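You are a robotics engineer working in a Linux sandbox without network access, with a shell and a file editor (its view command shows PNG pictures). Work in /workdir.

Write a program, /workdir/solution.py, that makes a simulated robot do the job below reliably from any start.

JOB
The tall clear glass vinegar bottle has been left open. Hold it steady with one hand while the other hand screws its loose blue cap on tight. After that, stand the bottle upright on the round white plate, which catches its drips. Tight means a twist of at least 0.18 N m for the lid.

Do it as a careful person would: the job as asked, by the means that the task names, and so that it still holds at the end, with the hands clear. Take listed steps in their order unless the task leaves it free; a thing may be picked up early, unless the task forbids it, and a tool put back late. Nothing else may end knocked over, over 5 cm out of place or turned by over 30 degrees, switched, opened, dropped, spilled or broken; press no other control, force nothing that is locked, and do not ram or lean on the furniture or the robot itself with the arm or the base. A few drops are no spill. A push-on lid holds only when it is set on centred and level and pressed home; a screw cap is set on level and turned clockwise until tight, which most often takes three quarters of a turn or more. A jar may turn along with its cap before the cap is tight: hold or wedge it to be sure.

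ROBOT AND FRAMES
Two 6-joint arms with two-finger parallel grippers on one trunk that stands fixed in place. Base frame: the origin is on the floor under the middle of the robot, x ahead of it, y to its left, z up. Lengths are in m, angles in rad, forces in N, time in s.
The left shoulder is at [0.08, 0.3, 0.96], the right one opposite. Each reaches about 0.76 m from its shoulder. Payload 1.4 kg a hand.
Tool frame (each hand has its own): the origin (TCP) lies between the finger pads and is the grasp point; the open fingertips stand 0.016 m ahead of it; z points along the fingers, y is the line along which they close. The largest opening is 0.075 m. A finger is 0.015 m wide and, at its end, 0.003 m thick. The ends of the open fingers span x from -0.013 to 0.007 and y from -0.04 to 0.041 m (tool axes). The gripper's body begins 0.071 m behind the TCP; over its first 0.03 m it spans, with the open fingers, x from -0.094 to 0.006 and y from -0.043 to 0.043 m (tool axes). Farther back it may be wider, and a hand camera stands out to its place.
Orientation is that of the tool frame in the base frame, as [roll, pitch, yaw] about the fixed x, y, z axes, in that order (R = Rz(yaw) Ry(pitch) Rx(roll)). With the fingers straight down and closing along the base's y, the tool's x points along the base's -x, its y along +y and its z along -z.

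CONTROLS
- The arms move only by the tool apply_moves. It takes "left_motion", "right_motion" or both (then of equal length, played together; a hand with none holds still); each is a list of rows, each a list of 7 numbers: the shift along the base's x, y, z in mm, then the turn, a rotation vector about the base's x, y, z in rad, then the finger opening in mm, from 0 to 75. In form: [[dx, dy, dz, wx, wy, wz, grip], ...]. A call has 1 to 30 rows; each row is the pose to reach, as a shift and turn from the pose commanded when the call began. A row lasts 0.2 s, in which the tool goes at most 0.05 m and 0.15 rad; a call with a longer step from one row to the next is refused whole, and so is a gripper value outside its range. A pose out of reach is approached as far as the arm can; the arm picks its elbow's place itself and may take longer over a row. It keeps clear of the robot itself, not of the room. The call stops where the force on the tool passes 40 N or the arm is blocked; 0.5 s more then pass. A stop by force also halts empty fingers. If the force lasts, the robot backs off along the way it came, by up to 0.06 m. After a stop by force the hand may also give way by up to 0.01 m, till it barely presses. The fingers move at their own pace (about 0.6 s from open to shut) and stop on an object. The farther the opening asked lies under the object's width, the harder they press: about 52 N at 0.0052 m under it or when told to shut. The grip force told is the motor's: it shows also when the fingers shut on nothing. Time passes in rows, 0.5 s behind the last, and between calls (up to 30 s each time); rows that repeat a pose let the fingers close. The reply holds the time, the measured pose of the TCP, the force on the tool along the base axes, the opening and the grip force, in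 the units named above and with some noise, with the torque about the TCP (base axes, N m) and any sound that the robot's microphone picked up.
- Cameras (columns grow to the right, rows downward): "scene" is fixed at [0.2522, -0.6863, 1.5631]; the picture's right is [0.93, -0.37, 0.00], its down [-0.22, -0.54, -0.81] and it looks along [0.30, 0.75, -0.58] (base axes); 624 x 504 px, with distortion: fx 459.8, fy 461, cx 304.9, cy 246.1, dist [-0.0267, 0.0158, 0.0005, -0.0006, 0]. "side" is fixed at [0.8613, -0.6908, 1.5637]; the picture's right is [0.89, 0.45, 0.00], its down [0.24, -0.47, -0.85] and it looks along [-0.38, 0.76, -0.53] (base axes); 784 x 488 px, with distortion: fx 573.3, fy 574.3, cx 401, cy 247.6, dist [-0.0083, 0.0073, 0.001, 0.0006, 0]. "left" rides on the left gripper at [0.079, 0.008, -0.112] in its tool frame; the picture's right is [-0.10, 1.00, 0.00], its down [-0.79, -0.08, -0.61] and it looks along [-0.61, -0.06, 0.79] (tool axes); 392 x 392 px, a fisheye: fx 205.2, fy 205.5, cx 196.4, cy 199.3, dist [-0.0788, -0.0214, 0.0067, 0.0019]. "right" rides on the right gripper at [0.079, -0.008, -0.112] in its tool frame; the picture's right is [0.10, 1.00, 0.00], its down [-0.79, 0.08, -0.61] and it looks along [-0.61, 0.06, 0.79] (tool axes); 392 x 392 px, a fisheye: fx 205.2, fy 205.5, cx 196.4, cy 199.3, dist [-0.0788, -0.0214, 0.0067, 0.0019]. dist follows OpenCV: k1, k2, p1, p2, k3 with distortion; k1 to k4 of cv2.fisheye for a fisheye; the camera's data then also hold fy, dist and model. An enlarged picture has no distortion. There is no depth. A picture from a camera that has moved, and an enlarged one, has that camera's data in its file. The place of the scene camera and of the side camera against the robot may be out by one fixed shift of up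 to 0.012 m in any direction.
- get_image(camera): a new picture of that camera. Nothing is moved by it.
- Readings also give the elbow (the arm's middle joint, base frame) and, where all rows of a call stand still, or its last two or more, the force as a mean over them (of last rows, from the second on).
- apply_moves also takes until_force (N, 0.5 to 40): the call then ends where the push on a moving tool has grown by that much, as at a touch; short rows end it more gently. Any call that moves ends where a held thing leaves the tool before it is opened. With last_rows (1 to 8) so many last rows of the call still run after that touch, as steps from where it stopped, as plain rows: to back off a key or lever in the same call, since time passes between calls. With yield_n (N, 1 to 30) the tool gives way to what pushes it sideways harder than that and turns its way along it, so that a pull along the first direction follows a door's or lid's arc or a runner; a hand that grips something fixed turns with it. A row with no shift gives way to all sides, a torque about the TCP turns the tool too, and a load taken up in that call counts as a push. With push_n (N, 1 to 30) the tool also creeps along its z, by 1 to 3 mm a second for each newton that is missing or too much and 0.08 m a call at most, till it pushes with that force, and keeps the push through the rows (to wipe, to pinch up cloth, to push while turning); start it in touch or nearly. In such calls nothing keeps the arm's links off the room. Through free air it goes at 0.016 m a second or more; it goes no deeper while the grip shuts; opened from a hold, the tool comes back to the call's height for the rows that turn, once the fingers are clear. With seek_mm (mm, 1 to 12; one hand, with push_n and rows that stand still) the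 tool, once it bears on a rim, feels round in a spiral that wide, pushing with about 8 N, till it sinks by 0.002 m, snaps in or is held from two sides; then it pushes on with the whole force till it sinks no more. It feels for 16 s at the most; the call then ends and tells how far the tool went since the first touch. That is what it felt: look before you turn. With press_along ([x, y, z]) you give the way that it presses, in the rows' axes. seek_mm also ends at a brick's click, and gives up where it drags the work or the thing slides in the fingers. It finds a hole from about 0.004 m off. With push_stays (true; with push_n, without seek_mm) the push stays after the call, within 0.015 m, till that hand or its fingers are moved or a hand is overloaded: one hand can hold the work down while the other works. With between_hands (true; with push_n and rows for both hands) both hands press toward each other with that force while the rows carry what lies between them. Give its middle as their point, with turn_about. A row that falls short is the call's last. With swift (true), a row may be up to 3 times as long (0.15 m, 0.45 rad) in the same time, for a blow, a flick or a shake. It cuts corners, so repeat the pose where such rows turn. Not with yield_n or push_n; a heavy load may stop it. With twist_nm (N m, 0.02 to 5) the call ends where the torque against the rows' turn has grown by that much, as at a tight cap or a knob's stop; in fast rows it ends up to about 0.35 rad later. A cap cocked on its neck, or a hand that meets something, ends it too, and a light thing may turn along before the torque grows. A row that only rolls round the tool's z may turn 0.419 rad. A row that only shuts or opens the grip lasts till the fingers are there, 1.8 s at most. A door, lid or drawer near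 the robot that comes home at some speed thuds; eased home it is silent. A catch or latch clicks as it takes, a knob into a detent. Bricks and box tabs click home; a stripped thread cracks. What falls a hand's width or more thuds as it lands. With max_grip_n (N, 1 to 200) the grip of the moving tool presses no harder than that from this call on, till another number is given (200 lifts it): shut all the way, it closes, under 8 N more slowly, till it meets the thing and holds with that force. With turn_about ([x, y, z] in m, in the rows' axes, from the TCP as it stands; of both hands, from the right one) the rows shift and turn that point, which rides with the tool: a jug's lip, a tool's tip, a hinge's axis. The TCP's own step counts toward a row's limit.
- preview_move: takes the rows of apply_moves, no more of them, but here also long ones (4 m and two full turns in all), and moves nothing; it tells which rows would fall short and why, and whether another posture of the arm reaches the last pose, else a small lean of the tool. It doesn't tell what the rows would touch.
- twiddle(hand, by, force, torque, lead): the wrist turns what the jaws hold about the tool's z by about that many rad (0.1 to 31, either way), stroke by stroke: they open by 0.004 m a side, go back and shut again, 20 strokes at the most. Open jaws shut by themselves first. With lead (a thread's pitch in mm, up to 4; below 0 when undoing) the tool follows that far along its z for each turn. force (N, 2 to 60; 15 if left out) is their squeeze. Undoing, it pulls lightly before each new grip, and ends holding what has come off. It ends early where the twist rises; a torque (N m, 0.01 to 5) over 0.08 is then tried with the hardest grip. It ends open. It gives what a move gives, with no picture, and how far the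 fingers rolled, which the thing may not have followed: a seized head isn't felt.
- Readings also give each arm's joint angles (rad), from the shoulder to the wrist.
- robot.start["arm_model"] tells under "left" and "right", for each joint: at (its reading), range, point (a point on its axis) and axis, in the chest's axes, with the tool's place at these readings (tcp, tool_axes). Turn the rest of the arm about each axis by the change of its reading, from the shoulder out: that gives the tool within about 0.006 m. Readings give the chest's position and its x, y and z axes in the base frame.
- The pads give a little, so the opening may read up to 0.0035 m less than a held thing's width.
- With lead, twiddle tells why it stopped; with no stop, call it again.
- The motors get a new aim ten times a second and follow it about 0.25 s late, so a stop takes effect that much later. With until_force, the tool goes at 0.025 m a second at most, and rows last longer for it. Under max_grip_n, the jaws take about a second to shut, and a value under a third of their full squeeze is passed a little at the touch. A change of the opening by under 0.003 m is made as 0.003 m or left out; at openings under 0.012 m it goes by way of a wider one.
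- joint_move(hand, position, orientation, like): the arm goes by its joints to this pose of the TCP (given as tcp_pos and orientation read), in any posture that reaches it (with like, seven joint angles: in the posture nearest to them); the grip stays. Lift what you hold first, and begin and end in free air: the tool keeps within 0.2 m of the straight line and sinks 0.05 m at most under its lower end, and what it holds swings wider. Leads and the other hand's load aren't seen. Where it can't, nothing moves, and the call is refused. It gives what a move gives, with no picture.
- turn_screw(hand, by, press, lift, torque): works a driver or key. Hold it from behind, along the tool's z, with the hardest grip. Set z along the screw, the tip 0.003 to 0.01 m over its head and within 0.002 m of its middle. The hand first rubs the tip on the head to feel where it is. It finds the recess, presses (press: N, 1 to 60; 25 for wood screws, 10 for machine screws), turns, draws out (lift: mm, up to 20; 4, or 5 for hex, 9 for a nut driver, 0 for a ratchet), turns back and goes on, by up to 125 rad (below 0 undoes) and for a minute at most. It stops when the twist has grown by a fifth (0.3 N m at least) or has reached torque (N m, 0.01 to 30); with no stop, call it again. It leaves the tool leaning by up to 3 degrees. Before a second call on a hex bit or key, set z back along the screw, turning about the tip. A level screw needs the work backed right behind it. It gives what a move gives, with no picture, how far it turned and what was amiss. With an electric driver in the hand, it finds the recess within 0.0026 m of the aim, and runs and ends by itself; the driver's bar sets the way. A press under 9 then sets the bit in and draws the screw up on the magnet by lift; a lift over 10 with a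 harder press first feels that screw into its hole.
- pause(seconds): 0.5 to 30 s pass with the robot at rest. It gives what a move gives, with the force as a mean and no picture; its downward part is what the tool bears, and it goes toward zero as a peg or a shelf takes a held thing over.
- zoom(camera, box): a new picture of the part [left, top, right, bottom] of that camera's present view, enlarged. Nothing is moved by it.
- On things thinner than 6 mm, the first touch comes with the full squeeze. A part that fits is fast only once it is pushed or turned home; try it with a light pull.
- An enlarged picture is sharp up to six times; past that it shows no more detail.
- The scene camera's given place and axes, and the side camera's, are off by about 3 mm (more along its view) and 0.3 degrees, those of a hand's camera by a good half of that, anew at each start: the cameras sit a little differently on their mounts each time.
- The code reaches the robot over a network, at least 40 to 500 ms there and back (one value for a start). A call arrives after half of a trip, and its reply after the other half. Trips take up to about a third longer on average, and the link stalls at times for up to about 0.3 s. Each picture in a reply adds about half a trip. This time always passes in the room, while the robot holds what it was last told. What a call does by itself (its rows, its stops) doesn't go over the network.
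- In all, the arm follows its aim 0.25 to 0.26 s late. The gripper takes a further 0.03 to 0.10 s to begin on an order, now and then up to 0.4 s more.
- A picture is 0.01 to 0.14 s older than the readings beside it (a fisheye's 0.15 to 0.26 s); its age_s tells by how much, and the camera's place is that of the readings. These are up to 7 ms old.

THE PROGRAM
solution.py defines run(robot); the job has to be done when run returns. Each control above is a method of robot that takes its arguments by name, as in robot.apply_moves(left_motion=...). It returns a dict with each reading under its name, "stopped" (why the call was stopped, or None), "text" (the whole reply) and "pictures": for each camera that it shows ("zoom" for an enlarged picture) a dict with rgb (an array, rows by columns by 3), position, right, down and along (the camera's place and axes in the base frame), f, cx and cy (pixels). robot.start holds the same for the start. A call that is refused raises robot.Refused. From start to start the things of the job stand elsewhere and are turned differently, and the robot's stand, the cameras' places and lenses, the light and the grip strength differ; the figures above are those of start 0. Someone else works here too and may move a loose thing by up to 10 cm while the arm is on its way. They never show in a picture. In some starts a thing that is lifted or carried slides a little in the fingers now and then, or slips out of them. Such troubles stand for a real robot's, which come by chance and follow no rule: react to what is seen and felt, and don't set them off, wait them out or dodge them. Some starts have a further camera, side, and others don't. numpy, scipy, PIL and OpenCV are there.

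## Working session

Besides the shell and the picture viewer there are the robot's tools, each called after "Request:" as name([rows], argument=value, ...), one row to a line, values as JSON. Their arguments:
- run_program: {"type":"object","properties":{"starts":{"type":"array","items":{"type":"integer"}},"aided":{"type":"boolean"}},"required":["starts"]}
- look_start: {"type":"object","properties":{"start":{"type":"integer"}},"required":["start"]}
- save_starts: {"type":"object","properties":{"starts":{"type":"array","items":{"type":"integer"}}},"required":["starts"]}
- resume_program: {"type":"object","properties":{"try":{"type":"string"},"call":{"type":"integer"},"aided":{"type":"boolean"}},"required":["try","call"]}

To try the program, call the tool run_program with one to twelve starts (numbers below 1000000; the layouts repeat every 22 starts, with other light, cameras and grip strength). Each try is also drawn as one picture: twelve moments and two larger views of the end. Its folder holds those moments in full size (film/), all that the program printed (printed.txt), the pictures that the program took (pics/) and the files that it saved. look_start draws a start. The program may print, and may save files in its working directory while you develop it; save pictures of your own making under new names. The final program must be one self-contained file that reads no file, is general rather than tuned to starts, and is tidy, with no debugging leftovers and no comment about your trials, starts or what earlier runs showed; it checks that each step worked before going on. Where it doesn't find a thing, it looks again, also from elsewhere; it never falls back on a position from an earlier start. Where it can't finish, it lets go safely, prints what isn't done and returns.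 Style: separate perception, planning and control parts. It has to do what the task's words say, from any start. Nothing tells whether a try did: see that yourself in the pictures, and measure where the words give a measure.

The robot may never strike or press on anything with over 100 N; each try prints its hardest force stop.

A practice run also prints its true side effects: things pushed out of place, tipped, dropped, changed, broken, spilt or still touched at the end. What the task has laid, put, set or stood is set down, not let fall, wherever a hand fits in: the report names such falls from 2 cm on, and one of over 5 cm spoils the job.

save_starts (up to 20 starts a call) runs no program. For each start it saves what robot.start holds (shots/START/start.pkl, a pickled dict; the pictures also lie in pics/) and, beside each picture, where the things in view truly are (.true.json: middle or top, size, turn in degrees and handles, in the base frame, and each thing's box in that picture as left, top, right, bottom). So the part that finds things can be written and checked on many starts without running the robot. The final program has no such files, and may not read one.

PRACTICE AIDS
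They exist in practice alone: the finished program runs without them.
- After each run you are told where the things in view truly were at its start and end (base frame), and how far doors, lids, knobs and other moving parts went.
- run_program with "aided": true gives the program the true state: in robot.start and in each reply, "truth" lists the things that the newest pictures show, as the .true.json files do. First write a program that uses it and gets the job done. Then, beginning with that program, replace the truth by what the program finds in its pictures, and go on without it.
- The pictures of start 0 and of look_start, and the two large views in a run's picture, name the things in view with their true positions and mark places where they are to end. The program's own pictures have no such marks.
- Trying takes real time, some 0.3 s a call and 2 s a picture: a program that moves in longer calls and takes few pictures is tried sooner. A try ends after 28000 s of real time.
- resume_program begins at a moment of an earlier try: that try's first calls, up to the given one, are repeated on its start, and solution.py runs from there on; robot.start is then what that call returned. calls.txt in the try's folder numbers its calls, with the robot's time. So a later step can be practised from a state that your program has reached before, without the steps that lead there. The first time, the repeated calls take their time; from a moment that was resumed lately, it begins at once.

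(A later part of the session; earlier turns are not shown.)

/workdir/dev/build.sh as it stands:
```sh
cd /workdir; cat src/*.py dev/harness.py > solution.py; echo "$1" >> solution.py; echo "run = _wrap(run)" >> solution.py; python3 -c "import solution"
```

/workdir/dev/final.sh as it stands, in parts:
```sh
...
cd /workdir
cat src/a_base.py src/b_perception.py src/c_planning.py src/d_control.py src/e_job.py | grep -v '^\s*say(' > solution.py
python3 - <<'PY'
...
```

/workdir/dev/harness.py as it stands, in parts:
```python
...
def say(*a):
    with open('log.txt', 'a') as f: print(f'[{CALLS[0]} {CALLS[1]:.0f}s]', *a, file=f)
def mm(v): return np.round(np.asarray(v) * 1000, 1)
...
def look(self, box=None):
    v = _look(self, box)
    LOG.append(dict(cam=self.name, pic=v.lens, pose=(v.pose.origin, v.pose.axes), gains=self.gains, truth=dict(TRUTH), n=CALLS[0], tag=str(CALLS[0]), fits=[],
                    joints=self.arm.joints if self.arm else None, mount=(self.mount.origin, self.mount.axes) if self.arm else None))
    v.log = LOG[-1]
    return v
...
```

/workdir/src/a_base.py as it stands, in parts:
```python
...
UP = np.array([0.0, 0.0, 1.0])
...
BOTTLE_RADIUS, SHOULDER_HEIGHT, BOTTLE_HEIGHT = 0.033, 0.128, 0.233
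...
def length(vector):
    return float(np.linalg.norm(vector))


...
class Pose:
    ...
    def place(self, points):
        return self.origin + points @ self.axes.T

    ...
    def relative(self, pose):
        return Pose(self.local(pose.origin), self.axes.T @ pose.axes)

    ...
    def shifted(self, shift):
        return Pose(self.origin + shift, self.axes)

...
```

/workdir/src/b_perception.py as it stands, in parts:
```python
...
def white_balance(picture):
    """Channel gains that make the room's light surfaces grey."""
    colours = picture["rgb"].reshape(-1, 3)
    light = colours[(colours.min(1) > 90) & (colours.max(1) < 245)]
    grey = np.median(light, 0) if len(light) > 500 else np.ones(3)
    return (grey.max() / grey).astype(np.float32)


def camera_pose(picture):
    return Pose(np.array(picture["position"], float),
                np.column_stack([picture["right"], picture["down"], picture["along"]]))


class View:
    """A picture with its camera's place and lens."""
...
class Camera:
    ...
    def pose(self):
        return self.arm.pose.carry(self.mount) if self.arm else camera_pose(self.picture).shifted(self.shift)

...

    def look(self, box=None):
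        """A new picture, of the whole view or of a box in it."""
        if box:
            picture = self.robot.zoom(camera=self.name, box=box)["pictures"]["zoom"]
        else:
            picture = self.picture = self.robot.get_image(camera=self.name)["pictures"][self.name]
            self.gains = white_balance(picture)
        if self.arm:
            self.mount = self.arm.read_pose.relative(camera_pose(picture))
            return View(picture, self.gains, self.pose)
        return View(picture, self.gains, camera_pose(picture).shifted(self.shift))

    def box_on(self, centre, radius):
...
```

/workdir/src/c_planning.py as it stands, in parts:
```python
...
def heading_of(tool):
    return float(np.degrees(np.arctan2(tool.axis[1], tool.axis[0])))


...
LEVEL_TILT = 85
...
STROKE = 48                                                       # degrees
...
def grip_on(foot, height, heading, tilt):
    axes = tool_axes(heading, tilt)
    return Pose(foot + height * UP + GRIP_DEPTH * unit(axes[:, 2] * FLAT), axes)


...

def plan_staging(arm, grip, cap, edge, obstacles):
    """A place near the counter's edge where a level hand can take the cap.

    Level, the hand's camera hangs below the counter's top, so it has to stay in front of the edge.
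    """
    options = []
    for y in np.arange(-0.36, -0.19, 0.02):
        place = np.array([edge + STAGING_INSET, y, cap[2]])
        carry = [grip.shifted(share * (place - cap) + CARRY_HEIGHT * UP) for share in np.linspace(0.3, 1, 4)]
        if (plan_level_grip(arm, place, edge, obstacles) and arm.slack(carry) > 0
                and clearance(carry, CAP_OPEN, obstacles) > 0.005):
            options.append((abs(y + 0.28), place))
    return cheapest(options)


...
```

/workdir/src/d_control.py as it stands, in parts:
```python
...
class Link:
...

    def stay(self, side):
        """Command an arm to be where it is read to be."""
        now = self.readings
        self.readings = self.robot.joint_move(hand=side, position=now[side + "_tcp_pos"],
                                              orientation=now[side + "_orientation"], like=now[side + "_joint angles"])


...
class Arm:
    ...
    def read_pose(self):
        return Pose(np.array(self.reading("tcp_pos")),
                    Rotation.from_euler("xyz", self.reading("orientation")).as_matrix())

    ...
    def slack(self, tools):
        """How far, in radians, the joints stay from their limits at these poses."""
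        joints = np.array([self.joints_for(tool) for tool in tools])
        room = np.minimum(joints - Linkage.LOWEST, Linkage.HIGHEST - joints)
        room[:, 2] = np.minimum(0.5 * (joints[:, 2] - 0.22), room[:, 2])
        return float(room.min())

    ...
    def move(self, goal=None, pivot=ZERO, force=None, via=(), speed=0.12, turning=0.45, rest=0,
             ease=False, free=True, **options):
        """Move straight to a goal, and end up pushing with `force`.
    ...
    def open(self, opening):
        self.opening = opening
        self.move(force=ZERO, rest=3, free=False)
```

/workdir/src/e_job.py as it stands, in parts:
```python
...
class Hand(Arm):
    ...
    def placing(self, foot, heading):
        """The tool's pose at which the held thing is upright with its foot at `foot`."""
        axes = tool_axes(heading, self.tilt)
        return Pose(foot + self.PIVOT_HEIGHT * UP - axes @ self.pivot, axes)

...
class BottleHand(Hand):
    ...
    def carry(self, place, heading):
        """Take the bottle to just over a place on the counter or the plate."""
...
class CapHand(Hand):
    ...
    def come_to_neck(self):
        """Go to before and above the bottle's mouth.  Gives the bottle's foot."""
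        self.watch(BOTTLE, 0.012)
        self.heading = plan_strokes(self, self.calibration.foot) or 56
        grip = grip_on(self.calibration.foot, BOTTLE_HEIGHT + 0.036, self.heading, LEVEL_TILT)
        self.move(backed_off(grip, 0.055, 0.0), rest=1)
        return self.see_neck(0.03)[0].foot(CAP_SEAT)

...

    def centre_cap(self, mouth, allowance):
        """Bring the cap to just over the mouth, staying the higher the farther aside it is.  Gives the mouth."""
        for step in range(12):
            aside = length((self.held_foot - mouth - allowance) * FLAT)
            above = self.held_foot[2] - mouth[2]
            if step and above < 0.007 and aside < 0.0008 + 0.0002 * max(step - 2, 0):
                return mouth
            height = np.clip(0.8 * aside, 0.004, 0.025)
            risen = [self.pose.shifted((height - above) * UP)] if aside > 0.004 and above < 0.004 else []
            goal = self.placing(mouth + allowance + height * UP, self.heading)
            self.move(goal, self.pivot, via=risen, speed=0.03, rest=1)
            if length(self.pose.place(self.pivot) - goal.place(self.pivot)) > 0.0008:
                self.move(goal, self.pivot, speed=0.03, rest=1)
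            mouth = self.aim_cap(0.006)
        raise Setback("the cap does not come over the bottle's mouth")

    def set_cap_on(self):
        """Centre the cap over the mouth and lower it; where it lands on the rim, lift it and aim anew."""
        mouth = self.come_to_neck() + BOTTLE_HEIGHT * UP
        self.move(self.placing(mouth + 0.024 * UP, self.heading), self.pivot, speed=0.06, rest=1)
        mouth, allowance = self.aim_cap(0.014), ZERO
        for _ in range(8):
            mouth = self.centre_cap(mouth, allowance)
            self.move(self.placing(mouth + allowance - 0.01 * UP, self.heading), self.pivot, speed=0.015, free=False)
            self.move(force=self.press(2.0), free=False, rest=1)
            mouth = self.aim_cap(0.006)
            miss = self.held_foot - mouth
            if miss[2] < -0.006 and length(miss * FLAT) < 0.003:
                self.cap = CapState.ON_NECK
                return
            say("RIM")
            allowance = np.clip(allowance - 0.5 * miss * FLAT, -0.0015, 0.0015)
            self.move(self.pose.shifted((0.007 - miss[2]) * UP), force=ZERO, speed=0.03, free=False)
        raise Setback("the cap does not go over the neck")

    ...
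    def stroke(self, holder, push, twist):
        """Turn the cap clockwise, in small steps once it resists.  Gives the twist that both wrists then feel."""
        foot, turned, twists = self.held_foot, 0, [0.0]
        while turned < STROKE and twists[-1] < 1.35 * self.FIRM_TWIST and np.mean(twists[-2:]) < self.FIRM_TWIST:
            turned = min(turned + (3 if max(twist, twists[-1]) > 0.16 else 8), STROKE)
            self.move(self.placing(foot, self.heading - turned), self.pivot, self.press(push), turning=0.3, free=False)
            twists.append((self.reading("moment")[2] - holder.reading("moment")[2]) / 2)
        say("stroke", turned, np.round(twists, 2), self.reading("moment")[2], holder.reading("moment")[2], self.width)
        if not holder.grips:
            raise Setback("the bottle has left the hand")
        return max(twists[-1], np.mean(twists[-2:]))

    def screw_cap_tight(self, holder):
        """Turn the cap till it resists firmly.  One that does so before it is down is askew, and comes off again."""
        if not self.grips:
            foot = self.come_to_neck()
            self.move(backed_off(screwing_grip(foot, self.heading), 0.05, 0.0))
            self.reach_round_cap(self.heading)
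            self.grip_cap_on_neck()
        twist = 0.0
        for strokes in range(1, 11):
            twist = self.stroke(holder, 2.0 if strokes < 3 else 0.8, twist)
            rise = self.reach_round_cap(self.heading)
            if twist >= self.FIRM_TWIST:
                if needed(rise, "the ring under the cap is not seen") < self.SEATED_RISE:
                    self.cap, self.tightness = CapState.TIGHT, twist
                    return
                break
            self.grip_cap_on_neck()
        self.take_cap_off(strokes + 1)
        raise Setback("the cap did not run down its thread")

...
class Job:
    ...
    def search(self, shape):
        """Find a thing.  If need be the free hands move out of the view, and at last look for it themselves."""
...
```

```bash
cd /workdir && cat > dev/t_elb2.py <<'EOF'
import pickle, sys, glob, numpy as np
np.set_printoptions(precision=1, suppress=True, linewidth=200)
for d in sorted(sum([glob.glob(f'runs/{p}_*') for p in sys.argv[1:]], [])):
    try: L = pickle.load(open(d + '/log.pkl', 'rb'))
    except Exception: continue
    out = []
    for cam in ('right', 'left'):
        E = [e for e in L if e['cam'] == cam]
        if not E: continue
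        ref = np.median([e['mount'][0] for e in E], 0)
        drift = np.array([np.linalg.norm(e['mount'][0] - ref) for e in E]) * 1000
        elbow = np.degrees([e['joints'][2] for e in E]); yaw = np.degrees([e['joints'][4] for e in E])
        neck = yaw > 35
        out.append(f"{cam} n {len(E)} min elbow {elbow.min():.0f}" + (f" (neck {elbow[neck].min():.0f})" if cam == 'right' and neck.any() else '') + f" drift>1.5: {[(round(a,1), round(b)) for a, b in zip(drift.tolist(), elbow.tolist()) if a > 1.5]}")
    print(d[5:], *out, sep=' | ')
EOF
python3 dev/t_elb2.py 029 030 033 036
```

```text
029_start100 | right n 24 min elbow 38 (neck 38) drift>1.5: [(1.5, 49), (1.5, 49)] | left n 19 min elbow 57 drift>1.5: []
029_start101 | right n 22 min elbow 33 (neck 33) drift>1.5: [] | left n 18 min elbow 59 drift>1.5: []
029_start102 | right n 23 min elbow 69 (neck 69) drift>1.5: [] | left n 11 min elbow 89 drift>1.5: []
029_start103 | right n 23 min elbow 30 (neck 30) drift>1.5: [] | left n 20 min elbow 24 drift>1.5: []
029_start104 | right n 29 min elbow 22 (neck 22) drift>1.5: [] | left n 12 min elbow 48 drift>1.5: []
029_start105 | right n 24 min elbow 36 (neck 36) drift>1.5: [] | left n 20 min elbow 28 drift>1.5: []
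029_start106 | right n 28 min elbow 32 (neck 32) drift>1.5: [] | left n 34 min elbow 23 drift>1.5: []
029_start107 | right n 23 min elbow 23 (neck 23) drift>1.5: [] | left n 21 min elbow 24 drift>1.5: []
029_start108 | right n 22 min elbow 30 (neck 30) drift>1.5: [] | left n 12 min elbow 51 drift>1.5: []
029_start109 | right n 21 min elbow 25 (neck 28) drift>1.5: [] | left n 12 min elbow 47 drift>1.5: []
029_start110 | right n 22 min elbow 21 (neck 21) drift>1.5: [] | left n 18 min elbow 72 drift>1.5: []
029_start111 | right n 27 min elbow 30 (neck 33) drift>1.5: [] | left n 25 min elbow 41 drift>1.5: []
030_start112 | right n 22 min elbow 43 (neck 43) drift>1.5: [] | left n 21 min elbow 61 drift>1.5: []
030_start113 | right n 21 min elbow 28 (neck 28) drift>1.5: [] | left n 11 min elbow 64 drift>1.5: []
030_start114 | right n 23 min elbow 27 (neck 27) drift>1.5: [(2.3, 27)] | left n 11 min elbow 52 drift>1.5: []
030_start115 | right n 28 min elbow 36 (neck 36) drift>1.5: [] | left n 19 min elbow 41 drift>1.5: []
030_start116 | right n 27 min elbow 15 (neck 15) drift>1.5: [] | left n 22 min elbow 32 drift>1.5: [(2.1, 36)]
030_start117 | right n 27 min elbow 21 (neck 21) drift>1.5: [] | left n 13 min elbow 44 drift>1.5: []
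030_start118 | right n 36 min elbow 23 (neck 23) drift>1.5: [] | left n 27 min elbow 49 drift>1.5: []
030_start119 | right n 23 min elbow 15 (neck 15) drift>1.5: [] | left n 14 min elbow 40 drift>1.5: []
030_start120 | right n 24 min elbow 36 (neck 36) drift>1.5: [] | left n 11 min elbow 95 drift>1.5: []
030_start121 | right n 43 min elbow 24 (neck 24) drift>1.5: [] | left n 19 min elbow 51 drift>1.5: []
030_start127 | right n 26 min elbow 39 (neck 39) drift>1.5: [(1.6, 64), (1.6, 64)] | left n 19 min elbow 24 drift>1.5: []
030_start128 | right n 33 min elbow 37 (neck 37) drift>1.5: [] | left n 26 min elbow 24 drift>1.5: []
033_start113 | right n 22 min elbow 27 (neck 27) drift>1.5: [] | left n 24 min elbow 61 drift>1.5: []
033_start114 | right n 33 min elbow 27 (neck 27) drift>1.5: [] | left n 27 min elbow 49 drift>1.5: []
033_start117 | right n 22 min elbow 34 (neck 34) drift>1.5: [] | left n 18 min elbow 48 drift>1.5: []
033_start119 | right n 30 min elbow 15 (neck 15) drift>1.5: [] | left n 29 min elbow 40 drift>1.5: []
033_start122 | right n 25 min elbow 42 (neck 42) drift>1.5: [] | left n 21 min elbow 58 drift>1.5: []
033_start129 | right n 23 min elbow 24 (neck 24) drift>1.5: [] | left n 21 min elbow 26 drift>1.5: []
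033_start132 | right n 24 min elbow 23 (neck 23) drift>1.5: [] | left n 28 min elbow 69 drift>1.5: []
033_start143 | right n 23 min elbow 29 (neck 29) drift>1.5: [] | left n 20 min elbow 50 drift>1.5: []
036_start221 | right n 53 min elbow 12 (neck 12) drift>1.5: [(3.5, 29), (9.2, 12), (2.1, 12), (7.5, 15), (8.2, 15)] | left n 32 min elbow 41 drift>1.5: []
```

```bash
cd /workdir && python3 - <<'EOF'
def edit(p, pairs):
    s=open(p).read()
    for a,b in pairs:
        assert s.count(a)==1, a
        s=s.replace(a,b)
    open(p,'w').write(s)

edit('src/b_perception.py', [('''    def look(self, box=None):
        """A new picture, of the whole view or of a box in it."""
        if box:
            picture = self.robot.zoom(camera=self.name, box=box)["pictures"]["zoom"]
        else:
            picture = self.picture = self.robot.get_image(camera=self.name)["pictures"][self.name]
            self.gains = white_balance(picture)
        if self.arm:
            self.mount = self.arm.read_pose.relative(camera_pose(picture))
            return View(picture, self.gains, self.pose)
        return View(picture, self.gains, camera_pose(picture).shifted(self.shift))
''','''    def take_picture(self, box):
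        if box:
            return self.robot.zoom(camera=self.name, box=box)["pictures"]["zoom"]
        self.picture = self.robot.get_image(camera=self.name)["pictures"][self.name]
        self.gains = white_balance(self.picture)
        return self.picture

    def look(self, box=None):
        """A new view, of all or of a box in it.  A hand that still swings is given time to come to rest."""
        picture = self.take_picture(box)
        if not self.arm:
            return View(picture, self.gains, camera_pose(picture).shifted(self.shift))
        for _ in range(3):
            if length(camera_pose(picture).origin - self.arm.read_pose.place(self.mount.origin)) < 0.002:
                break
            say("SWING", self.name, mm(camera_pose(picture).origin - self.arm.read_pose.place(self.mount.origin)))
            self.arm.link.wait()
            picture = self.take_picture(box)
        return View(picture, self.gains, self.arm.pose.carry(self.arm.read_pose.relative(camera_pose(picture))))
''')])
edit('src/d_control.py', [('''    def stay(self, side):
''','''    def wait(self):
        self.readings = self.robot.pause(seconds=0.8)

    def stay(self, side):
''')])
edit('src/c_planning.py', [('''def plan_staging(arm''','''def plan_setting_on(arm, bottle, first):
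    """The heading, within the stroke that begins at `first`, from which to bring the cap down on the neck.

    The hand is at its highest then, and an arm that is nearly straight does not hold still.
    """
    headings = range(first, first - STROKE // 2 - 1, -2)
    return next((heading for heading in headings
                 if arm.slack([grip_on(bottle, BOTTLE_HEIGHT + 0.04, heading, LEVEL_TILT)]) > 0.25), headings[-1])


def plan_staging(arm''')])
edit('src/e_job.py', [
('''    def centre_cap(self, mouth, allowance):''','''    def centre_cap(self, mouth, allowance, heading):'''),
('''            goal = self.placing(mouth + allowance + height * UP, self.heading)
''','''            goal = self.placing(mouth + allowance + height * UP, heading)
'''),
('''        mouth = self.come_to_neck() + BOTTLE_HEIGHT * UP
        self.move(self.placing(mouth + 0.024 * UP, self.heading), self.pivot, speed=0.06, rest=1)
''','''        foot = self.come_to_neck()
        heading = plan_setting_on(self, foot, self.heading)
        say("set on at", heading, "of", self.heading)
        self.move(self.placing(foot + (BOTTLE_HEIGHT + 0.024) * UP, heading), self.pivot, speed=0.06, rest=1)
'''),
('''            mouth = self.centre_cap(mouth, allowance)
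            self.move(self.placing(mouth + allowance - 0.01 * UP, self.heading), self.pivot, speed=0.015, free=False)
''','''            mouth = self.centre_cap(mouth, allowance, heading)
            self.move(self.placing(mouth + allowance - 0.01 * UP, heading), self.pivot, speed=0.015, free=False)
'''),
('''        foot, turned, twists = self.held_foot, 0, [0.0]
''','''        foot, turned, twists = self.held_foot, max(round(self.heading - heading_of(self.pose)), 0), [0.0]
'''),
])
edit('dev/harness.py', [("mount=(self.mount.origin, self.mount.axes) if self.arm else None))", "mount=(lambda m: (m.origin, m.axes))(self.arm.read_pose.relative(camera_pose(v.lens))) if self.arm else None))")])
EOF
sh dev/build.sh; grep -n "mount" src/*.py
```

```text
src/b_perception.py:405:        self.mount = arm.read_pose.relative(camera_pose(self.picture)) if arm else None
src/b_perception.py:410:        return self.arm.pose.carry(self.mount) if self.arm else camera_pose(self.picture).shifted(self.shift)
src/b_perception.py:437:            if length(camera_pose(picture).origin - self.arm.read_pose.place(self.mount.origin)) < 0.002:
src/b_perception.py:439:            say("SWING", self.name, mm(camera_pose(picture).origin - self.arm.read_pose.place(self.mount.origin)))
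src/e_job.py:63:        distance = length(in_tool.at(shape.middle) - self.camera.mount.origin)
```

Request:
run_program(starts=[221,116,119,110,104,107,117,121], aided=true)

```text
start 221: the program ran to its end; ended at 364 s after 275 calls; force stops 0; side effects: none; picture: runs/037_start221/film.png
truly, at the start (base frame, m): vinegar bottle middle [0.685, -0.051, 1.026], turned 15.0 degrees; side plate middle [0.689, 0.167, 0.92], turned 27.0 degrees; lid middle [0.69, -0.18, 0.919], turned -90.0 degrees
truly, at the end (base frame, m): vinegar bottle middle [0.689, 0.167, 1.033], turned 7.0 degrees; side plate middle [0.689, 0.167, 0.92], turned 27.0 degrees; lid middle [0.689, 0.167, 1.144], turned 46.0 degrees
truly, parts that move: right hot plate heat dial turns from 210 (shut) to 0 (open) degrees: 210 at the start, 210 to 210 on the way, 210 at the end; left hot plate heat dial turns from 210 (shut) to 0 (open) degrees: 210 at the start, 210 to 210 on the way, 210 at the end
Done: the cap resisted a twist of 0.55 N m; the bottle stands on the plate.

start 116: the program ran to its end; ended at 273 s after 197 calls; force stops 0; side effects: none; picture: runs/037_start116/film.png
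truly, at the start (base frame, m): vinegar bottle middle [0.65, -0.084, 1.026], turned 48.0 degrees; side plate middle [0.689, 0.128, 0.92], turned -177.0 degrees; lid middle [0.69, -0.18, 0.919], turned -90.0 degrees
truly, at the end (base frame, m): vinegar bottle middle [0.689, 0.123, 1.033], turned 55.0 degrees; side plate middle [0.689, 0.128, 0.92], turned -177.0 degrees; lid middle [0.689, 0.123, 1.144], turned 50.0 degrees
truly, parts that move: right hot plate heat dial turns from 210 (shut) to 0 (open) degrees: 210 at the start, 210 to 210 on the way, 210 at the end; left hot plate heat dial turns from 210 (shut) to 0 (open) degrees: 210 at the start, 210 to 210 on the way, 210 at the end
Done: the cap resisted a twist of 0.40 N m; the bottle stands on the plate.

start 119: the program ran to its end; ended at 216 s after 184 calls; force stops 0; side effects: none; picture: runs/037_start119/film.png
truly, at the start (base frame, m): vinegar bottle middle [0.624, -0.102, 1.026], turned 12.0 degrees; side plate middle [0.678, 0.186, 0.92], turned -159.0 degrees; lid middle [0.69, -0.18, 0.919], turned -90.0 degrees
truly, at the end (base frame, m): vinegar bottle middle [0.679, 0.184, 1.033], turned 12.0 degrees; side plate middle [0.678, 0.186, 0.92], turned -159.0 degrees; lid middle [0.679, 0.184, 1.144], turned 46.0 degrees
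truly, parts that move: right hot plate heat dial turns from 210 (shut) to 0 (open) degrees: 210 at the start, 210 to 210 on the way, 210 at the end; left hot plate heat dial turns from 210 (shut) to 0 (open) degrees: 210 at the start, 210 to 210 on the way, 210 at the end
Done: the cap resisted a twist of 0.83 N m; the bottle stands on the plate.

start 110: the program ran to its end; ended at 281 s after 224 calls; force stops 0; side effects: none; picture: runs/037_start110/film.png
truly, at the start (base frame, m): vinegar bottle middle [0.607, -0.009, 1.026], turned -33.0 degrees; side plate middle [0.63, 0.262, 0.92], turned 33.0 degrees; lid middle [0.64, -0.18, 0.919], turned -90.0 degrees
truly, at the end (base frame, m): vinegar bottle middle [0.63, 0.259, 1.033], turned -25.0 degrees; side plate middle [0.63, 0.262, 0.92], turned 33.0 degrees; lid middle [0.63, 0.259, 1.144], turned 50.0 degrees
truly, parts that move: right hot plate heat dial turns from 210 (shut) to 0 (open) degrees: 210 at the start, 210 to 210 on the way, 210 at the end; left hot plate heat dial turns from 210 (shut) to 0 (open) degrees: 210 at the start, 210 to 210 on the way, 210 at the end
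Setback: the left hand stopped in row 8 (left hand): the held thing left the tool; the commanded pose is now the measured one.
Done: the cap resisted a twist of 0.65 N m; the bottle stands on the plate.

start 104: the program ran to its end; ended at 232 s after 188 calls; force stops 0; side effects: none; picture: runs/037_start104/film.png
truly, at the start (base frame, m): vinegar bottle middle [0.639, -0.049, 1.026], turned -89.0 degrees; side plate middle [0.657, 0.135, 0.92], turned 177.0 degrees; lid middle [0.69, -0.18, 0.919], turned -90.0 degrees
truly, at the end (base frame, m): vinegar bottle middle [0.662, 0.141, 1.033], turned -91.0 degrees; side plate middle [0.657, 0.135, 0.92], turned 177.0 degrees; lid middle [0.662, 0.141, 1.144], turned 32.0 degrees
truly, parts that move: right hot plate heat dial turns from 210 (shut) to 0 (open) degrees: 210 at the start, 210 to 210 on the way, 210 at the end; left hot plate heat dial turns from 210 (shut) to 0 (open) degrees: 210 at the start, 210 to 210 on the way, 210 at the end
Done: the cap resisted a twist of 0.45 N m; the bottle stands on the plate.

start 107: the program ran to its end; ended at 315 s after 272 calls; force stops 0; side effects: none; picture: runs/037_start107/film.png
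truly, at the start (base frame, m): vinegar bottle middle [0.702, -0.039, 1.026], turned -13.0 degrees; side plate middle [0.683, 0.228, 0.92], turned 131.0 degrees; lid middle [0.69, -0.13, 0.919], turned -90.0 degrees
truly, at the end (base frame, m): vinegar bottle middle [0.681, 0.224, 1.033], turned -28.0 degrees; side plate middle [0.683, 0.228, 0.92], turned 131.0 degrees; lid middle [0.681, 0.224, 1.144], turned 49.0 degrees
truly, parts that move: right hot plate heat dial turns from 210 (shut) to 0 (open) degrees: 210 at the start, 210 to 210 on the way, 210 at the end; left hot plate heat dial turns from 210 (shut) to 0 (open) degrees: 210 at the start, 210 to 210 on the way, 210 at the end
Setback: the left hand stopped in row 8 (left hand): the held thing left the tool; the commanded pose is now the measured one.
Setback: the left hand stopped in row 8 (left hand): the held thing left the tool; the commanded pose is now the measured one.
Done: the cap resisted a twist of 0.56 N m; the bottle stands on the plate.

start 117: the program ran to its end; ended at 292 s after 243 calls; force stops 0; side effects: none; picture: runs/037_start117/film.png
truly, at the start (base frame, m): vinegar bottle middle [0.635, -0.072, 1.026], turned -110.0 degrees; side plate middle [0.678, 0.232, 0.92], turned 5.0 degrees; lid middle [0.64, -0.23, 0.919], turned -90.0 degrees; sink plug middle [0.84, -0.25, 0.924], turned -90.0 degrees
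truly, at the end (base frame, m): vinegar bottle middle [0.674, 0.227, 1.033], turned -98.0 degrees; side plate middle [0.678, 0.232, 0.92], turned 5.0 degrees; lid middle [0.674, 0.227, 1.144], turned 50.0 degrees
truly, parts that move: right hot plate heat dial turns from 210 (shut) to 0 (open) degrees: 210 at the start, 210 to 210 on the way, 210 at the end; left hot plate heat dial turns from 210 (shut) to 0 (open) degrees: 210 at the start, 210 to 210 on the way, 210 at the end
Setback: the left hand stopped in row 9 (left hand): the held thing left the tool; the commanded pose is now the measured one.
Setback: the left hand stopped in row 8 (left hand): the held thing left the tool; the commanded pose is now the measured one.
Done: the cap resisted a twist of 0.40 N m; the bottle stands on the plate.

start 121: the program ran to its end; ended at 226 s after 196 calls; force stops 0; side effects: none; picture: runs/037_start121/film.png
truly, at the start (base frame, m): vinegar bottle middle [0.655, -0.024, 1.026], turned -34.0 degrees; side plate middle [0.618, 0.216, 0.92], turned 166.0 degrees; lid middle [0.64, -0.18, 0.919], turned -90.0 degrees
truly, at the end (base frame, m): vinegar bottle middle [0.618, 0.215, 1.033], turned -30.0 degrees; side plate middle [0.618, 0.216, 0.92], turned 166.0 degrees; lid middle [0.618, 0.215, 1.144], turned 58.0 degrees
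truly, parts that move: right hot plate heat dial turns from 210 (shut) to 0 (open) degrees: 210 at the start, 210 to 210 on the way, 210 at the end; left hot plate heat dial turns from 210 (shut) to 0 (open) degrees: 210 at the start, 210 to 210 on the way, 210 at the end
Done: the cap resisted a twist of 0.56 N m; the bottle stands on the plate.
```

```bash
cd /workdir && python3 dev/t_elb2.py 037; for d in runs/037_*; do echo "== $d: $(grep -h 'set on at' $d/log.txt) aims $(grep -c 'cap - mouth' $d/log.txt) rim $(grep -c RIM $d/log.txt) swing $(grep -c SWING $d/log.txt) strokes $(grep -c ' stroke ' $d/log.txt)"; grep -h "cap - mouth" $d/log.txt | head -2 | cut -c1-120;  grep -h " stroke " $d/log.txt | cut -c1-150; done; grep -h -E "SWING|cap - mouth|RIM" runs/037_start221/log.txt | cut -c1-140
```

```text
037_start104 | right n 28 min elbow 28 (neck 40) drift>1.5: [] | left n 15 min elbow 48 drift>1.5: []
037_start107 | right n 31 min elbow 30 (neck 42) drift>1.5: [] | left n 39 min elbow 23 drift>1.5: []
037_start110 | right n 25 min elbow 39 (neck 39) drift>1.5: [] | left n 19 min elbow 68 drift>1.5: []
037_start116 | right n 23 min elbow 25 (neck 40) drift>1.5: [] | left n 20 min elbow 37 drift>1.5: []
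037_start117 | right n 23 min elbow 40 (neck 40) drift>1.5: [] | left n 31 min elbow 45 drift>1.5: []
037_start119 | right n 26 min elbow 29 (neck 39) drift>1.5: [] | left n 14 min elbow 40 drift>1.5: []
037_start121 | right n 26 min elbow 40 (neck 40) drift>1.5: [] | left n 22 min elbow 49 drift>1.5: []
037_start221 | right n 48 min elbow 27 (neck 39) drift>1.5: [] | left n 18 min elbow 40 drift>1.5: []
== runs/037_start104: [62 65s] set on at 40 of 60 aims 8 rim 1 swing 0 strokes 7
[64 67s]   cap - mouth [ 0.5  2.9 21.3] true [ 2.  4. 22.] 0 0
[67 70s]   cap - mouth [0.4 2.5 2.9] true [1. 2. 3.] 0 0
[90 94s] stroke 48 [0.   0.05 0.07 0.08 0.08] 0.1 -0.05 0.0301
[100 109s] stroke 48 [0.   0.1  0.08 0.05 0.02 0.08 0.06] 0.16 0.03 0.0299
[110 125s] stroke 48 [0.   0.1  0.04 0.09 0.09 0.05 0.1 ] 0.14 -0.05 0.0299
[120 141s] stroke 48 [0.   0.04 0.12 0.05 0.06 0.05 0.05] 0.07 -0.03 0.0299
[130 156s] stroke 48 [0.   0.03 0.08 0.07 0.09 0.06 0.05] 0.1 0.0 0.0299
[144 176s] stroke 48 [0.   0.06 0.13 0.06 0.22 0.19 0.22 0.26 0.29 0.36 0.32] 0.37 -0.26 0.0298
[151 187s] stroke 9 [0.   0.32 0.37 0.45] 0.48 -0.42 0.0299
== runs/037_start107: [123 135s] set on at 50 of 64 aims 8 rim 1 swing 0 strokes 7
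[125 137s]   cap - mouth [-0.8  1.4 23.9] true [ 0.  3. 25.] 0 0
[128 140s]   cap - mouth [-1.   0.7  6.7] true [0. 2. 7.] 1 0
[149 159s] stroke 48 [0.   0.1  0.12 0.14 0.06 0.04] 0.1 0.03 0.0304
[159 174s] stroke 48 [0.   0.05 0.08 0.1  0.08 0.06 0.05] 0.1 0.0 0.0304
[169 188s] stroke 48 [0.   0.09 0.09 0.12 0.11 0.09 0.05] 0.13 0.03 0.0304
[179 203s] stroke 48 [ 0.    0.06  0.12  0.1   0.09 -0.01  0.04] 0.1 0.02 0.0304
[189 218s] stroke 48 [0.   0.06 0.06 0.08 0.08 0.06 0.02] 0.03 -0.01 0.0304
[203 236s] stroke 48 [0.   0.1  0.11 0.16 0.27 0.2  0.28 0.3  0.38 0.36 0.36] 0.47 -0.24 0.0304
[209 246s] stroke 6 [0.   0.34 0.56] 0.65 -0.46 0.0304
== runs/037_start110: [78 82s] set on at 50 of 68 aims 5 rim 0 swing 7 strokes 7
[80 84s]   cap - mouth [-1.2  0.3 24.6] true [ 0.  3. 24.] 6 0
[83 88s]   cap - mouth [0.4 2.6 2.8] true [1. 3. 2.] 3 0
[96 103s] stroke 48 [0.   0.02 0.06 0.   0.04] 0.09 0.01 0.03
[112 123s] stroke 48 [0.   0.1  0.08 0.05 0.06 0.03 0.08] 0.09 -0.07 0.03
[122 140s] stroke 48 [0.   0.09 0.06 0.08 0.03 0.04 0.1 ] 0.13 -0.07 0.03
[132 156s] stroke 48 [0.   0.04 0.05 0.02 0.04 0.03 0.08] 0.12 -0.05 0.03
[142 172s] stroke 48 [0.   0.04 0.09 0.04 0.08 0.06 0.09] 0.1 -0.08 0.03
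[158 194s] stroke 48 [0.   0.01 0.1  0.1  0.2  0.21 0.2  0.28 0.32 0.33 0.34] 0.44 -0.25 0.03
[164 204s] stroke 6 [0.   0.31 0.65] 0.75 -0.55 0.0296
== runs/037_start116: [91 111s] set on at 50 of 64 aims 5 rim 0 swing 1 strokes 6
[93 114s]   cap - mouth [ 1.3 -0.5 24.1] true [ 2.  2. 25.] 1 0
[96 117s]   cap - mouth [0.6 1.9 2.3] true [1. 3. 2.] 1 0
[110 135s] stroke 48 [0.   0.06 0.04 0.05 0.   0.04] 0.11 0.04 0.0296
[122 154s] stroke 48 [0.   0.08 0.07 0.01 0.08 0.06 0.02] 0.1 0.07 0.0293
[134 173s] stroke 48 [0.   0.08 0.06 0.07 0.06 0.04 0.04] 0.1 0.02 0.0299
[144 190s] stroke 48 [0.   0.05 0.09 0.07 0.08 0.01 0.03] 0.08 0.02 0.0296
[154 207s] stroke 48 [0.   0.06 0.06 0.06 0.06 0.04 0.04] 0.1 0.03 0.0296
[168 228s] stroke 48 [0.   0.01 0.07 0.14 0.22 0.23 0.28 0.3  0.34 0.32 0.4 ] 0.42 -0.37 0.0296
== runs/037_start117: [66 69s] set on at 44 of 60 aims 5 rim 0 swing 0 strokes 6
[68 71s]   cap - mouth [-0.2  2.2 24.8] true [ 2.  4. 25.] 0 0
[71 74s]   cap - mouth [0.8 3.7 1.1] true [2. 4. 1.] 1 0
[84 88s] stroke 48 [0.   0.05 0.06 0.06 0.06] 0.09 -0.03 0.03
[94 104s] stroke 48 [0.   0.08 0.06 0.08 0.07 0.05 0.06] 0.06 -0.07 0.03
[106 121s] stroke 48 [0.   0.08 0.06 0.11 0.08 0.04 0.06] 0.07 -0.04 0.03
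[116 136s] stroke 48 [0.   0.08 0.1  0.06 0.09 0.04 0.08] 0.09 -0.06 0.03
[126 151s] stroke 48 [0.   0.05 0.08 0.04 0.08 0.06 0.1 ] 0.11 -0.08 0.03
[140 170s] stroke 48 [0.   0.06 0.08 0.1  0.23 0.26 0.28 0.34 0.34 0.37 0.4 ] 0.42 -0.37 0.03
== runs/037_start119: [69 68s] set on at 52 of 68 aims 6 rim 0 swing 0 strokes 7
[71 70s]   cap - mouth [ 0.9  1.5 28.1] true [ 3.  3. 29.] 1 0
[74 73s]   cap - mouth [ 1.4  1.7 -0.2] true [ 2.  2. -0.] 0 0
[89 88s] stroke 48 [0.   0.02 0.03 0.07 0.03] 0.09 0.02 0.03
[99 103s] stroke 48 [0.   0.04 0.1  0.08 0.08 0.05 0.06] 0.13 0.0 0.0305
[109 118s] stroke 48 [0.   0.04 0.07 0.08 0.05 0.06 0.04] 0.08 0.0 0.0305
[119 132s] stroke 48 [0.   0.05 0.07 0.1  0.04 0.07 0.05] 0.11 0.01 0.0305
[129 147s] stroke 48 [0.   0.1  0.05 0.04 0.08 0.04 0.03] 0.1 0.04 0.0305
[141 163s] stroke 48 [0.   0.04 0.07 0.08 0.16 0.26 0.32 0.29 0.33] 0.38 -0.28 0.0302
[148 174s] stroke 9 [0.   0.28 0.44 0.84] 0.92 -0.75 0.0305
== runs/037_start121: [84 86s] set on at 58 of 70 aims 7 rim 0 swing 0 strokes 6
[86 88s]   cap - mouth [ 0.2 -0.5 23.5] true [ 1.  1. 24.] 0 0
[89 91s]   cap - mouth [ 2.4  1.8 -0.1] true [ 3.  2. -0.] 0 0
[108 109s] stroke 48 [0.   0.03 0.06 0.02 0.02 0.04] 0.12 0.03 0.03
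[118 124s] stroke 48 [0.   0.06 0.04 0.06 0.08 0.08 0.06] 0.09 -0.02 0.03
[128 138s] stroke 48 [0.   0.02 0.06 0.04 0.05 0.06 0.06] 0.08 -0.03 0.03
[138 153s] stroke 48 [0.   0.06 0.07 0.04 0.06 0.08 0.08] 0.14 -0.02 0.03
[148 168s] stroke 48 [0.   0.06 0.08 0.08 0.05 0.08 0.02] 0.09 0.05 0.03
[162 186s] stroke 48 [0.   0.07 0.01 0.12 0.24 0.24 0.27 0.36 0.32 0.42 0.56] 0.59 -0.53 0.0302
== runs/037_start221: [88 111s] set on at 52 of 66 aims 29 rim 7 swing 1 strokes 7
[90 114s]   cap - mouth [-0.3 -2.1 23.7] true [ 1.  0. 24.] 1 0
[93 118s]   cap - mouth [0.6 1.4 0.2] true [ 1.  2. -0.] 2 0
[185 222s] stroke 48 [0.   0.1  0.05 0.08 0.07 0.04] 0.09 0.01 0.0299
[197 240s] stroke 48 [0.   0.08 0.12 0.08 0.1  0.08 0.08] 0.13 -0.03 0.0304
[207 257s] stroke 48 [0.   0.06 0.12 0.11 0.04 0.08 0.06] 0.08 -0.03 0.0304
[217 273s] stroke 48 [0.   0.08 0.08 0.08 0.11 0.08 0.06] 0.09 -0.03 0.0306
[227 290s] stroke 48 [0.   0.08 0.09 0.09 0.11 0.12 0.08] 0.09 -0.08 0.0302
[239 309s] stroke 48 [0.   0.06 0.03 0.11 0.16 0.34 0.31 0.26 0.33] 0.4 -0.26 0.0304
[245 320s] stroke 6 [0.   0.35 0.55] 0.63 -0.47 0.0306
[90 114s]   cap - mouth [-0.3 -2.1 23.7] true [ 1.  0. 24.] 1 0
[93 118s]   cap - mouth [0.6 1.4 0.2] true [ 1.  2. -0.] 2 0
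[96 121s]   cap - mouth [-1.   1.5  3.2] true [0. 3. 3.] 1 0
[99 124s]   cap - mouth [-0.2  0.6  9.3] true [ 0.  2. 10.] 1 0
[102 127s]   cap - mouth [ 0.3 -0.9  4.8] true [1. 0. 5.] 1 0
[105 131s]   cap - mouth [-1.7 -1.4 -5.6] true [-1.  0. -6.] 1 0
[105 131s] RIM
[109 135s]   cap - mouth [ 3.  -0.2  0. ] true [ 3.  1. -0.] 1 0
[112 138s]   cap - mouth [0.5 0.4 5.2] true [1. 2. 5.] 1 0
[115 142s]   cap - mouth [ 1.2  1.  -0.1] true [ 1.  2. -0.] 1 0
[115 142s] RIM
[119 146s]   cap - mouth [-1.4  1.2  4.1] true [-1.  3.  4.] 1 0
[122 150s]   cap - mouth [-0.7  1.3  5.2] true [0. 3. 5.] 1 0
[125 153s]   cap - mouth [0.7 0.3 0.3] true [ 1.  1. -0.] 1 0
[128 156s]   cap - mouth [ 0.8 -0.2 -0. ] true [ 1.  1. -0.] 1 0
[128 156s] RIM
[132 160s]   cap - mouth [-1.2 -1.2  5.1] true [-1.  0.  5.] 1 0
[135 164s]   cap - mouth [ 0.5 -0.8  3.9] true [1. 1. 4.] 1 0
[138 167s]   cap - mouth [ 0.9 -0.2 -0.2] true [ 1.  1. -0.] 2 0
[141 170s]   cap - mouth [0.3 1.2 6.1] true [0. 2. 6.] 1 0
[144 174s]   cap - mouth [ 0.5  1.8 -0. ] true [ 0.  3. -0.] 1 0
[144 174s] RIM
[148 178s]   cap - mouth [-1.  -0.4  3.7] true [-1.  1.  4.] 1 0
[151 182s]   cap - mouth [-0.3  0.5 -0.1] true [-1.  2. -0.] 1 0
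[151 182s] RIM
[155 186s]   cap - mouth [ 0.4 -0.8  3.2] true [0. 0. 3.] 1 0
[158 190s]   cap - mouth [ 0.8 -1.8 -0.1] true [ 1. -1. -0.] 1 0
[158 190s] RIM
[161 193s]   cap - mouth [ 0.5 -1.7  3.7] true [ 1. -1.  4.] 1 0
[164 196s]   cap - mouth [-0.6  0.6  5.1] true [0. 1. 5.] 1 0
[167 200s]   cap - mouth [-1.   1.6  0.1] true [-1.  2. -0.] 1 0
[167 200s] RIM
[171 204s]   cap - mouth [-2.3  1.2  3.1] true [-2.  2.  3.] 1 0
[174 207s]   cap - mouth [ 1.1 -1.3  1.2] true [ 1. -1.  1.] 1 0
[177 210s]   cap - mouth [-0.6 -1.5  5.2] true [ 0. -1.  5.] 1 0
[180 214s]   cap - mouth [ -0.3  -0.6 -11.6] true [  0.  -1. -11.] 0 0
[262 346s] SWING left [-1.6 -0.  -1.7]
```

```bash
cd /workdir && cat > dev/t_bias.py <<'EOF'
import re, glob, sys, numpy as np
np.set_printoptions(precision=2, suppress=True, linewidth=200)
rows = []; rims = []
for d in sorted(sum([glob.glob(f'runs/{p}_*') for p in sys.argv[1:]], [])):
    try: T = open(d + '/log.txt').read()
    except Exception: continue
    h = re.search(r'set on at (\d+)', T); h = np.radians(float(h.group(1)) if h else 65)
    Rm = np.array([[np.cos(h), np.sin(h), 0], [-np.sin(h), np.cos(h), 0], [0, 0, 1]])
    rims.append(T.count('RIM'))
    for m in re.finditer(r'cap - mouth \[(.*?)\] true \[(.*?)\] (\S+) (\S+)', T):
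        a, b = (np.array(list(map(float, g.split()))) for g in m.groups()[:2])
        if abs(a[2] - b[2]) < 3: rows.append([*(Rm @ a), *(Rm @ b), len(rims)])
rows = np.array(rows)
print('runs', len(rims), 'rims', np.bincount(rims))
for name, sel in (('high', rows[:, 2] > 15), ('low', (rows[:, 2] > 1) & (rows[:, 2] < 8)), ('rim', abs(rows[:, 2]) < 0.7), ('in', rows[:, 2] < -8)):
    r = rows[sel]
    print(name, len(r), 'meas', r[:, :3].mean(0), r[:, :3].std(0), 'true', r[:, 3:6].mean(0), r[:, 3:6].std(0), 'true-meas', (r[:, 3:6] - r[:, :3]).mean(0), (r[:, 3:6] - r[:, :3]).std(0))
r = rows[abs(rows[:, 2]) < 0.7]
print(np.sort(np.hypot(r[:, 0], r[:, 1])))
print(r[np.hypot(r[:, 0], r[:, 1]) < 1.6][:, :5])
EOF
python3 dev/t_bias.py 029 030 033 036 037
```

```text
runs 41 rims [31  6  2  1  0  0  0  1]
high 42 meas [ 0.23  0.29 23.63] [1.57 1.34 1.78] true [ 2.02  0.4  24.19] [1.6  1.38 1.83] true-meas [1.79 0.11 0.56] [0.6  0.71 0.73]
low 171 meas [0.5  0.38 3.97] [1.16 1.01 1.47] true [1.13 0.22 3.98] [1.26 1.19 1.58] true-meas [ 0.63 -0.16  0.01] [0.53 0.67 0.45]
rim 32 meas [ 0.61 -0.29  0.04] [1.18 1.16 0.27] true [ 1.19 -0.24 -0.09] [1.4  1.39 0.52] true-meas [ 0.58  0.05 -0.13] [0.45 0.65 0.39]
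in 41 meas [ -0.12  -0.02 -11.7 ] [0.39 0.1  0.28] true [ -0.07  -0.14 -11.59] [0.54 0.49 0.49] true-meas [ 0.05 -0.13  0.12] [0.69 0.5  0.53]
[0.14 0.58 0.63 0.76 0.78 0.81 0.82 0.85 0.92 1.02 1.08 1.12 1.14 1.22 1.28 1.4  1.42 1.5  1.52 1.56 1.62 1.87 1.89 1.97 2.04 2.16 2.2  2.64 3.   3.01 3.01 4.2 ]
[[ 0.3   1.24 -0.3   0.48  1.33]
 [ 0.65 -0.91 -0.1   1.33 -0.48]
 [-0.24  0.99 -0.6   0.48  1.33]
 [ 0.61 -0.6   0.    2.24 -0.06]
 [ 0.76 -0.2   0.2   1.33 -0.48]
 [ 1.    0.69 -0.1   0.91  0.42]
 [ 0.46  0.43  0.    0.48  1.33]
 [ 1.07 -0.16  0.4   1.33 -0.48]
 [-0.25 -1.11  0.5  -0.06 -2.24]
 [ 1.4   0.54  0.2   2.24 -0.06]
 [ 0.25 -0.77 -0.1   0.42 -0.91]
 [ 1.14 -0.82  0.3   1.53 -1.29]
 [-0.01  0.14  0.6   0.77 -0.64]
 [ 1.42  0.02  0.2   2.17  0.52]
 [ 1.47  0.39  0.2   2.19  0.44]
 [ 1.53 -0.33 -0.1   2.19  0.44]
 [ 0.67 -0.37  0.3   1.4  -0.17]
 [ 0.33 -0.75  0.    1.4  -0.17]
 [ 0.4  -0.83 -0.2   1.4  -0.17]
 [ 0.21  0.54 -0.1   0.96  2.02]]
```

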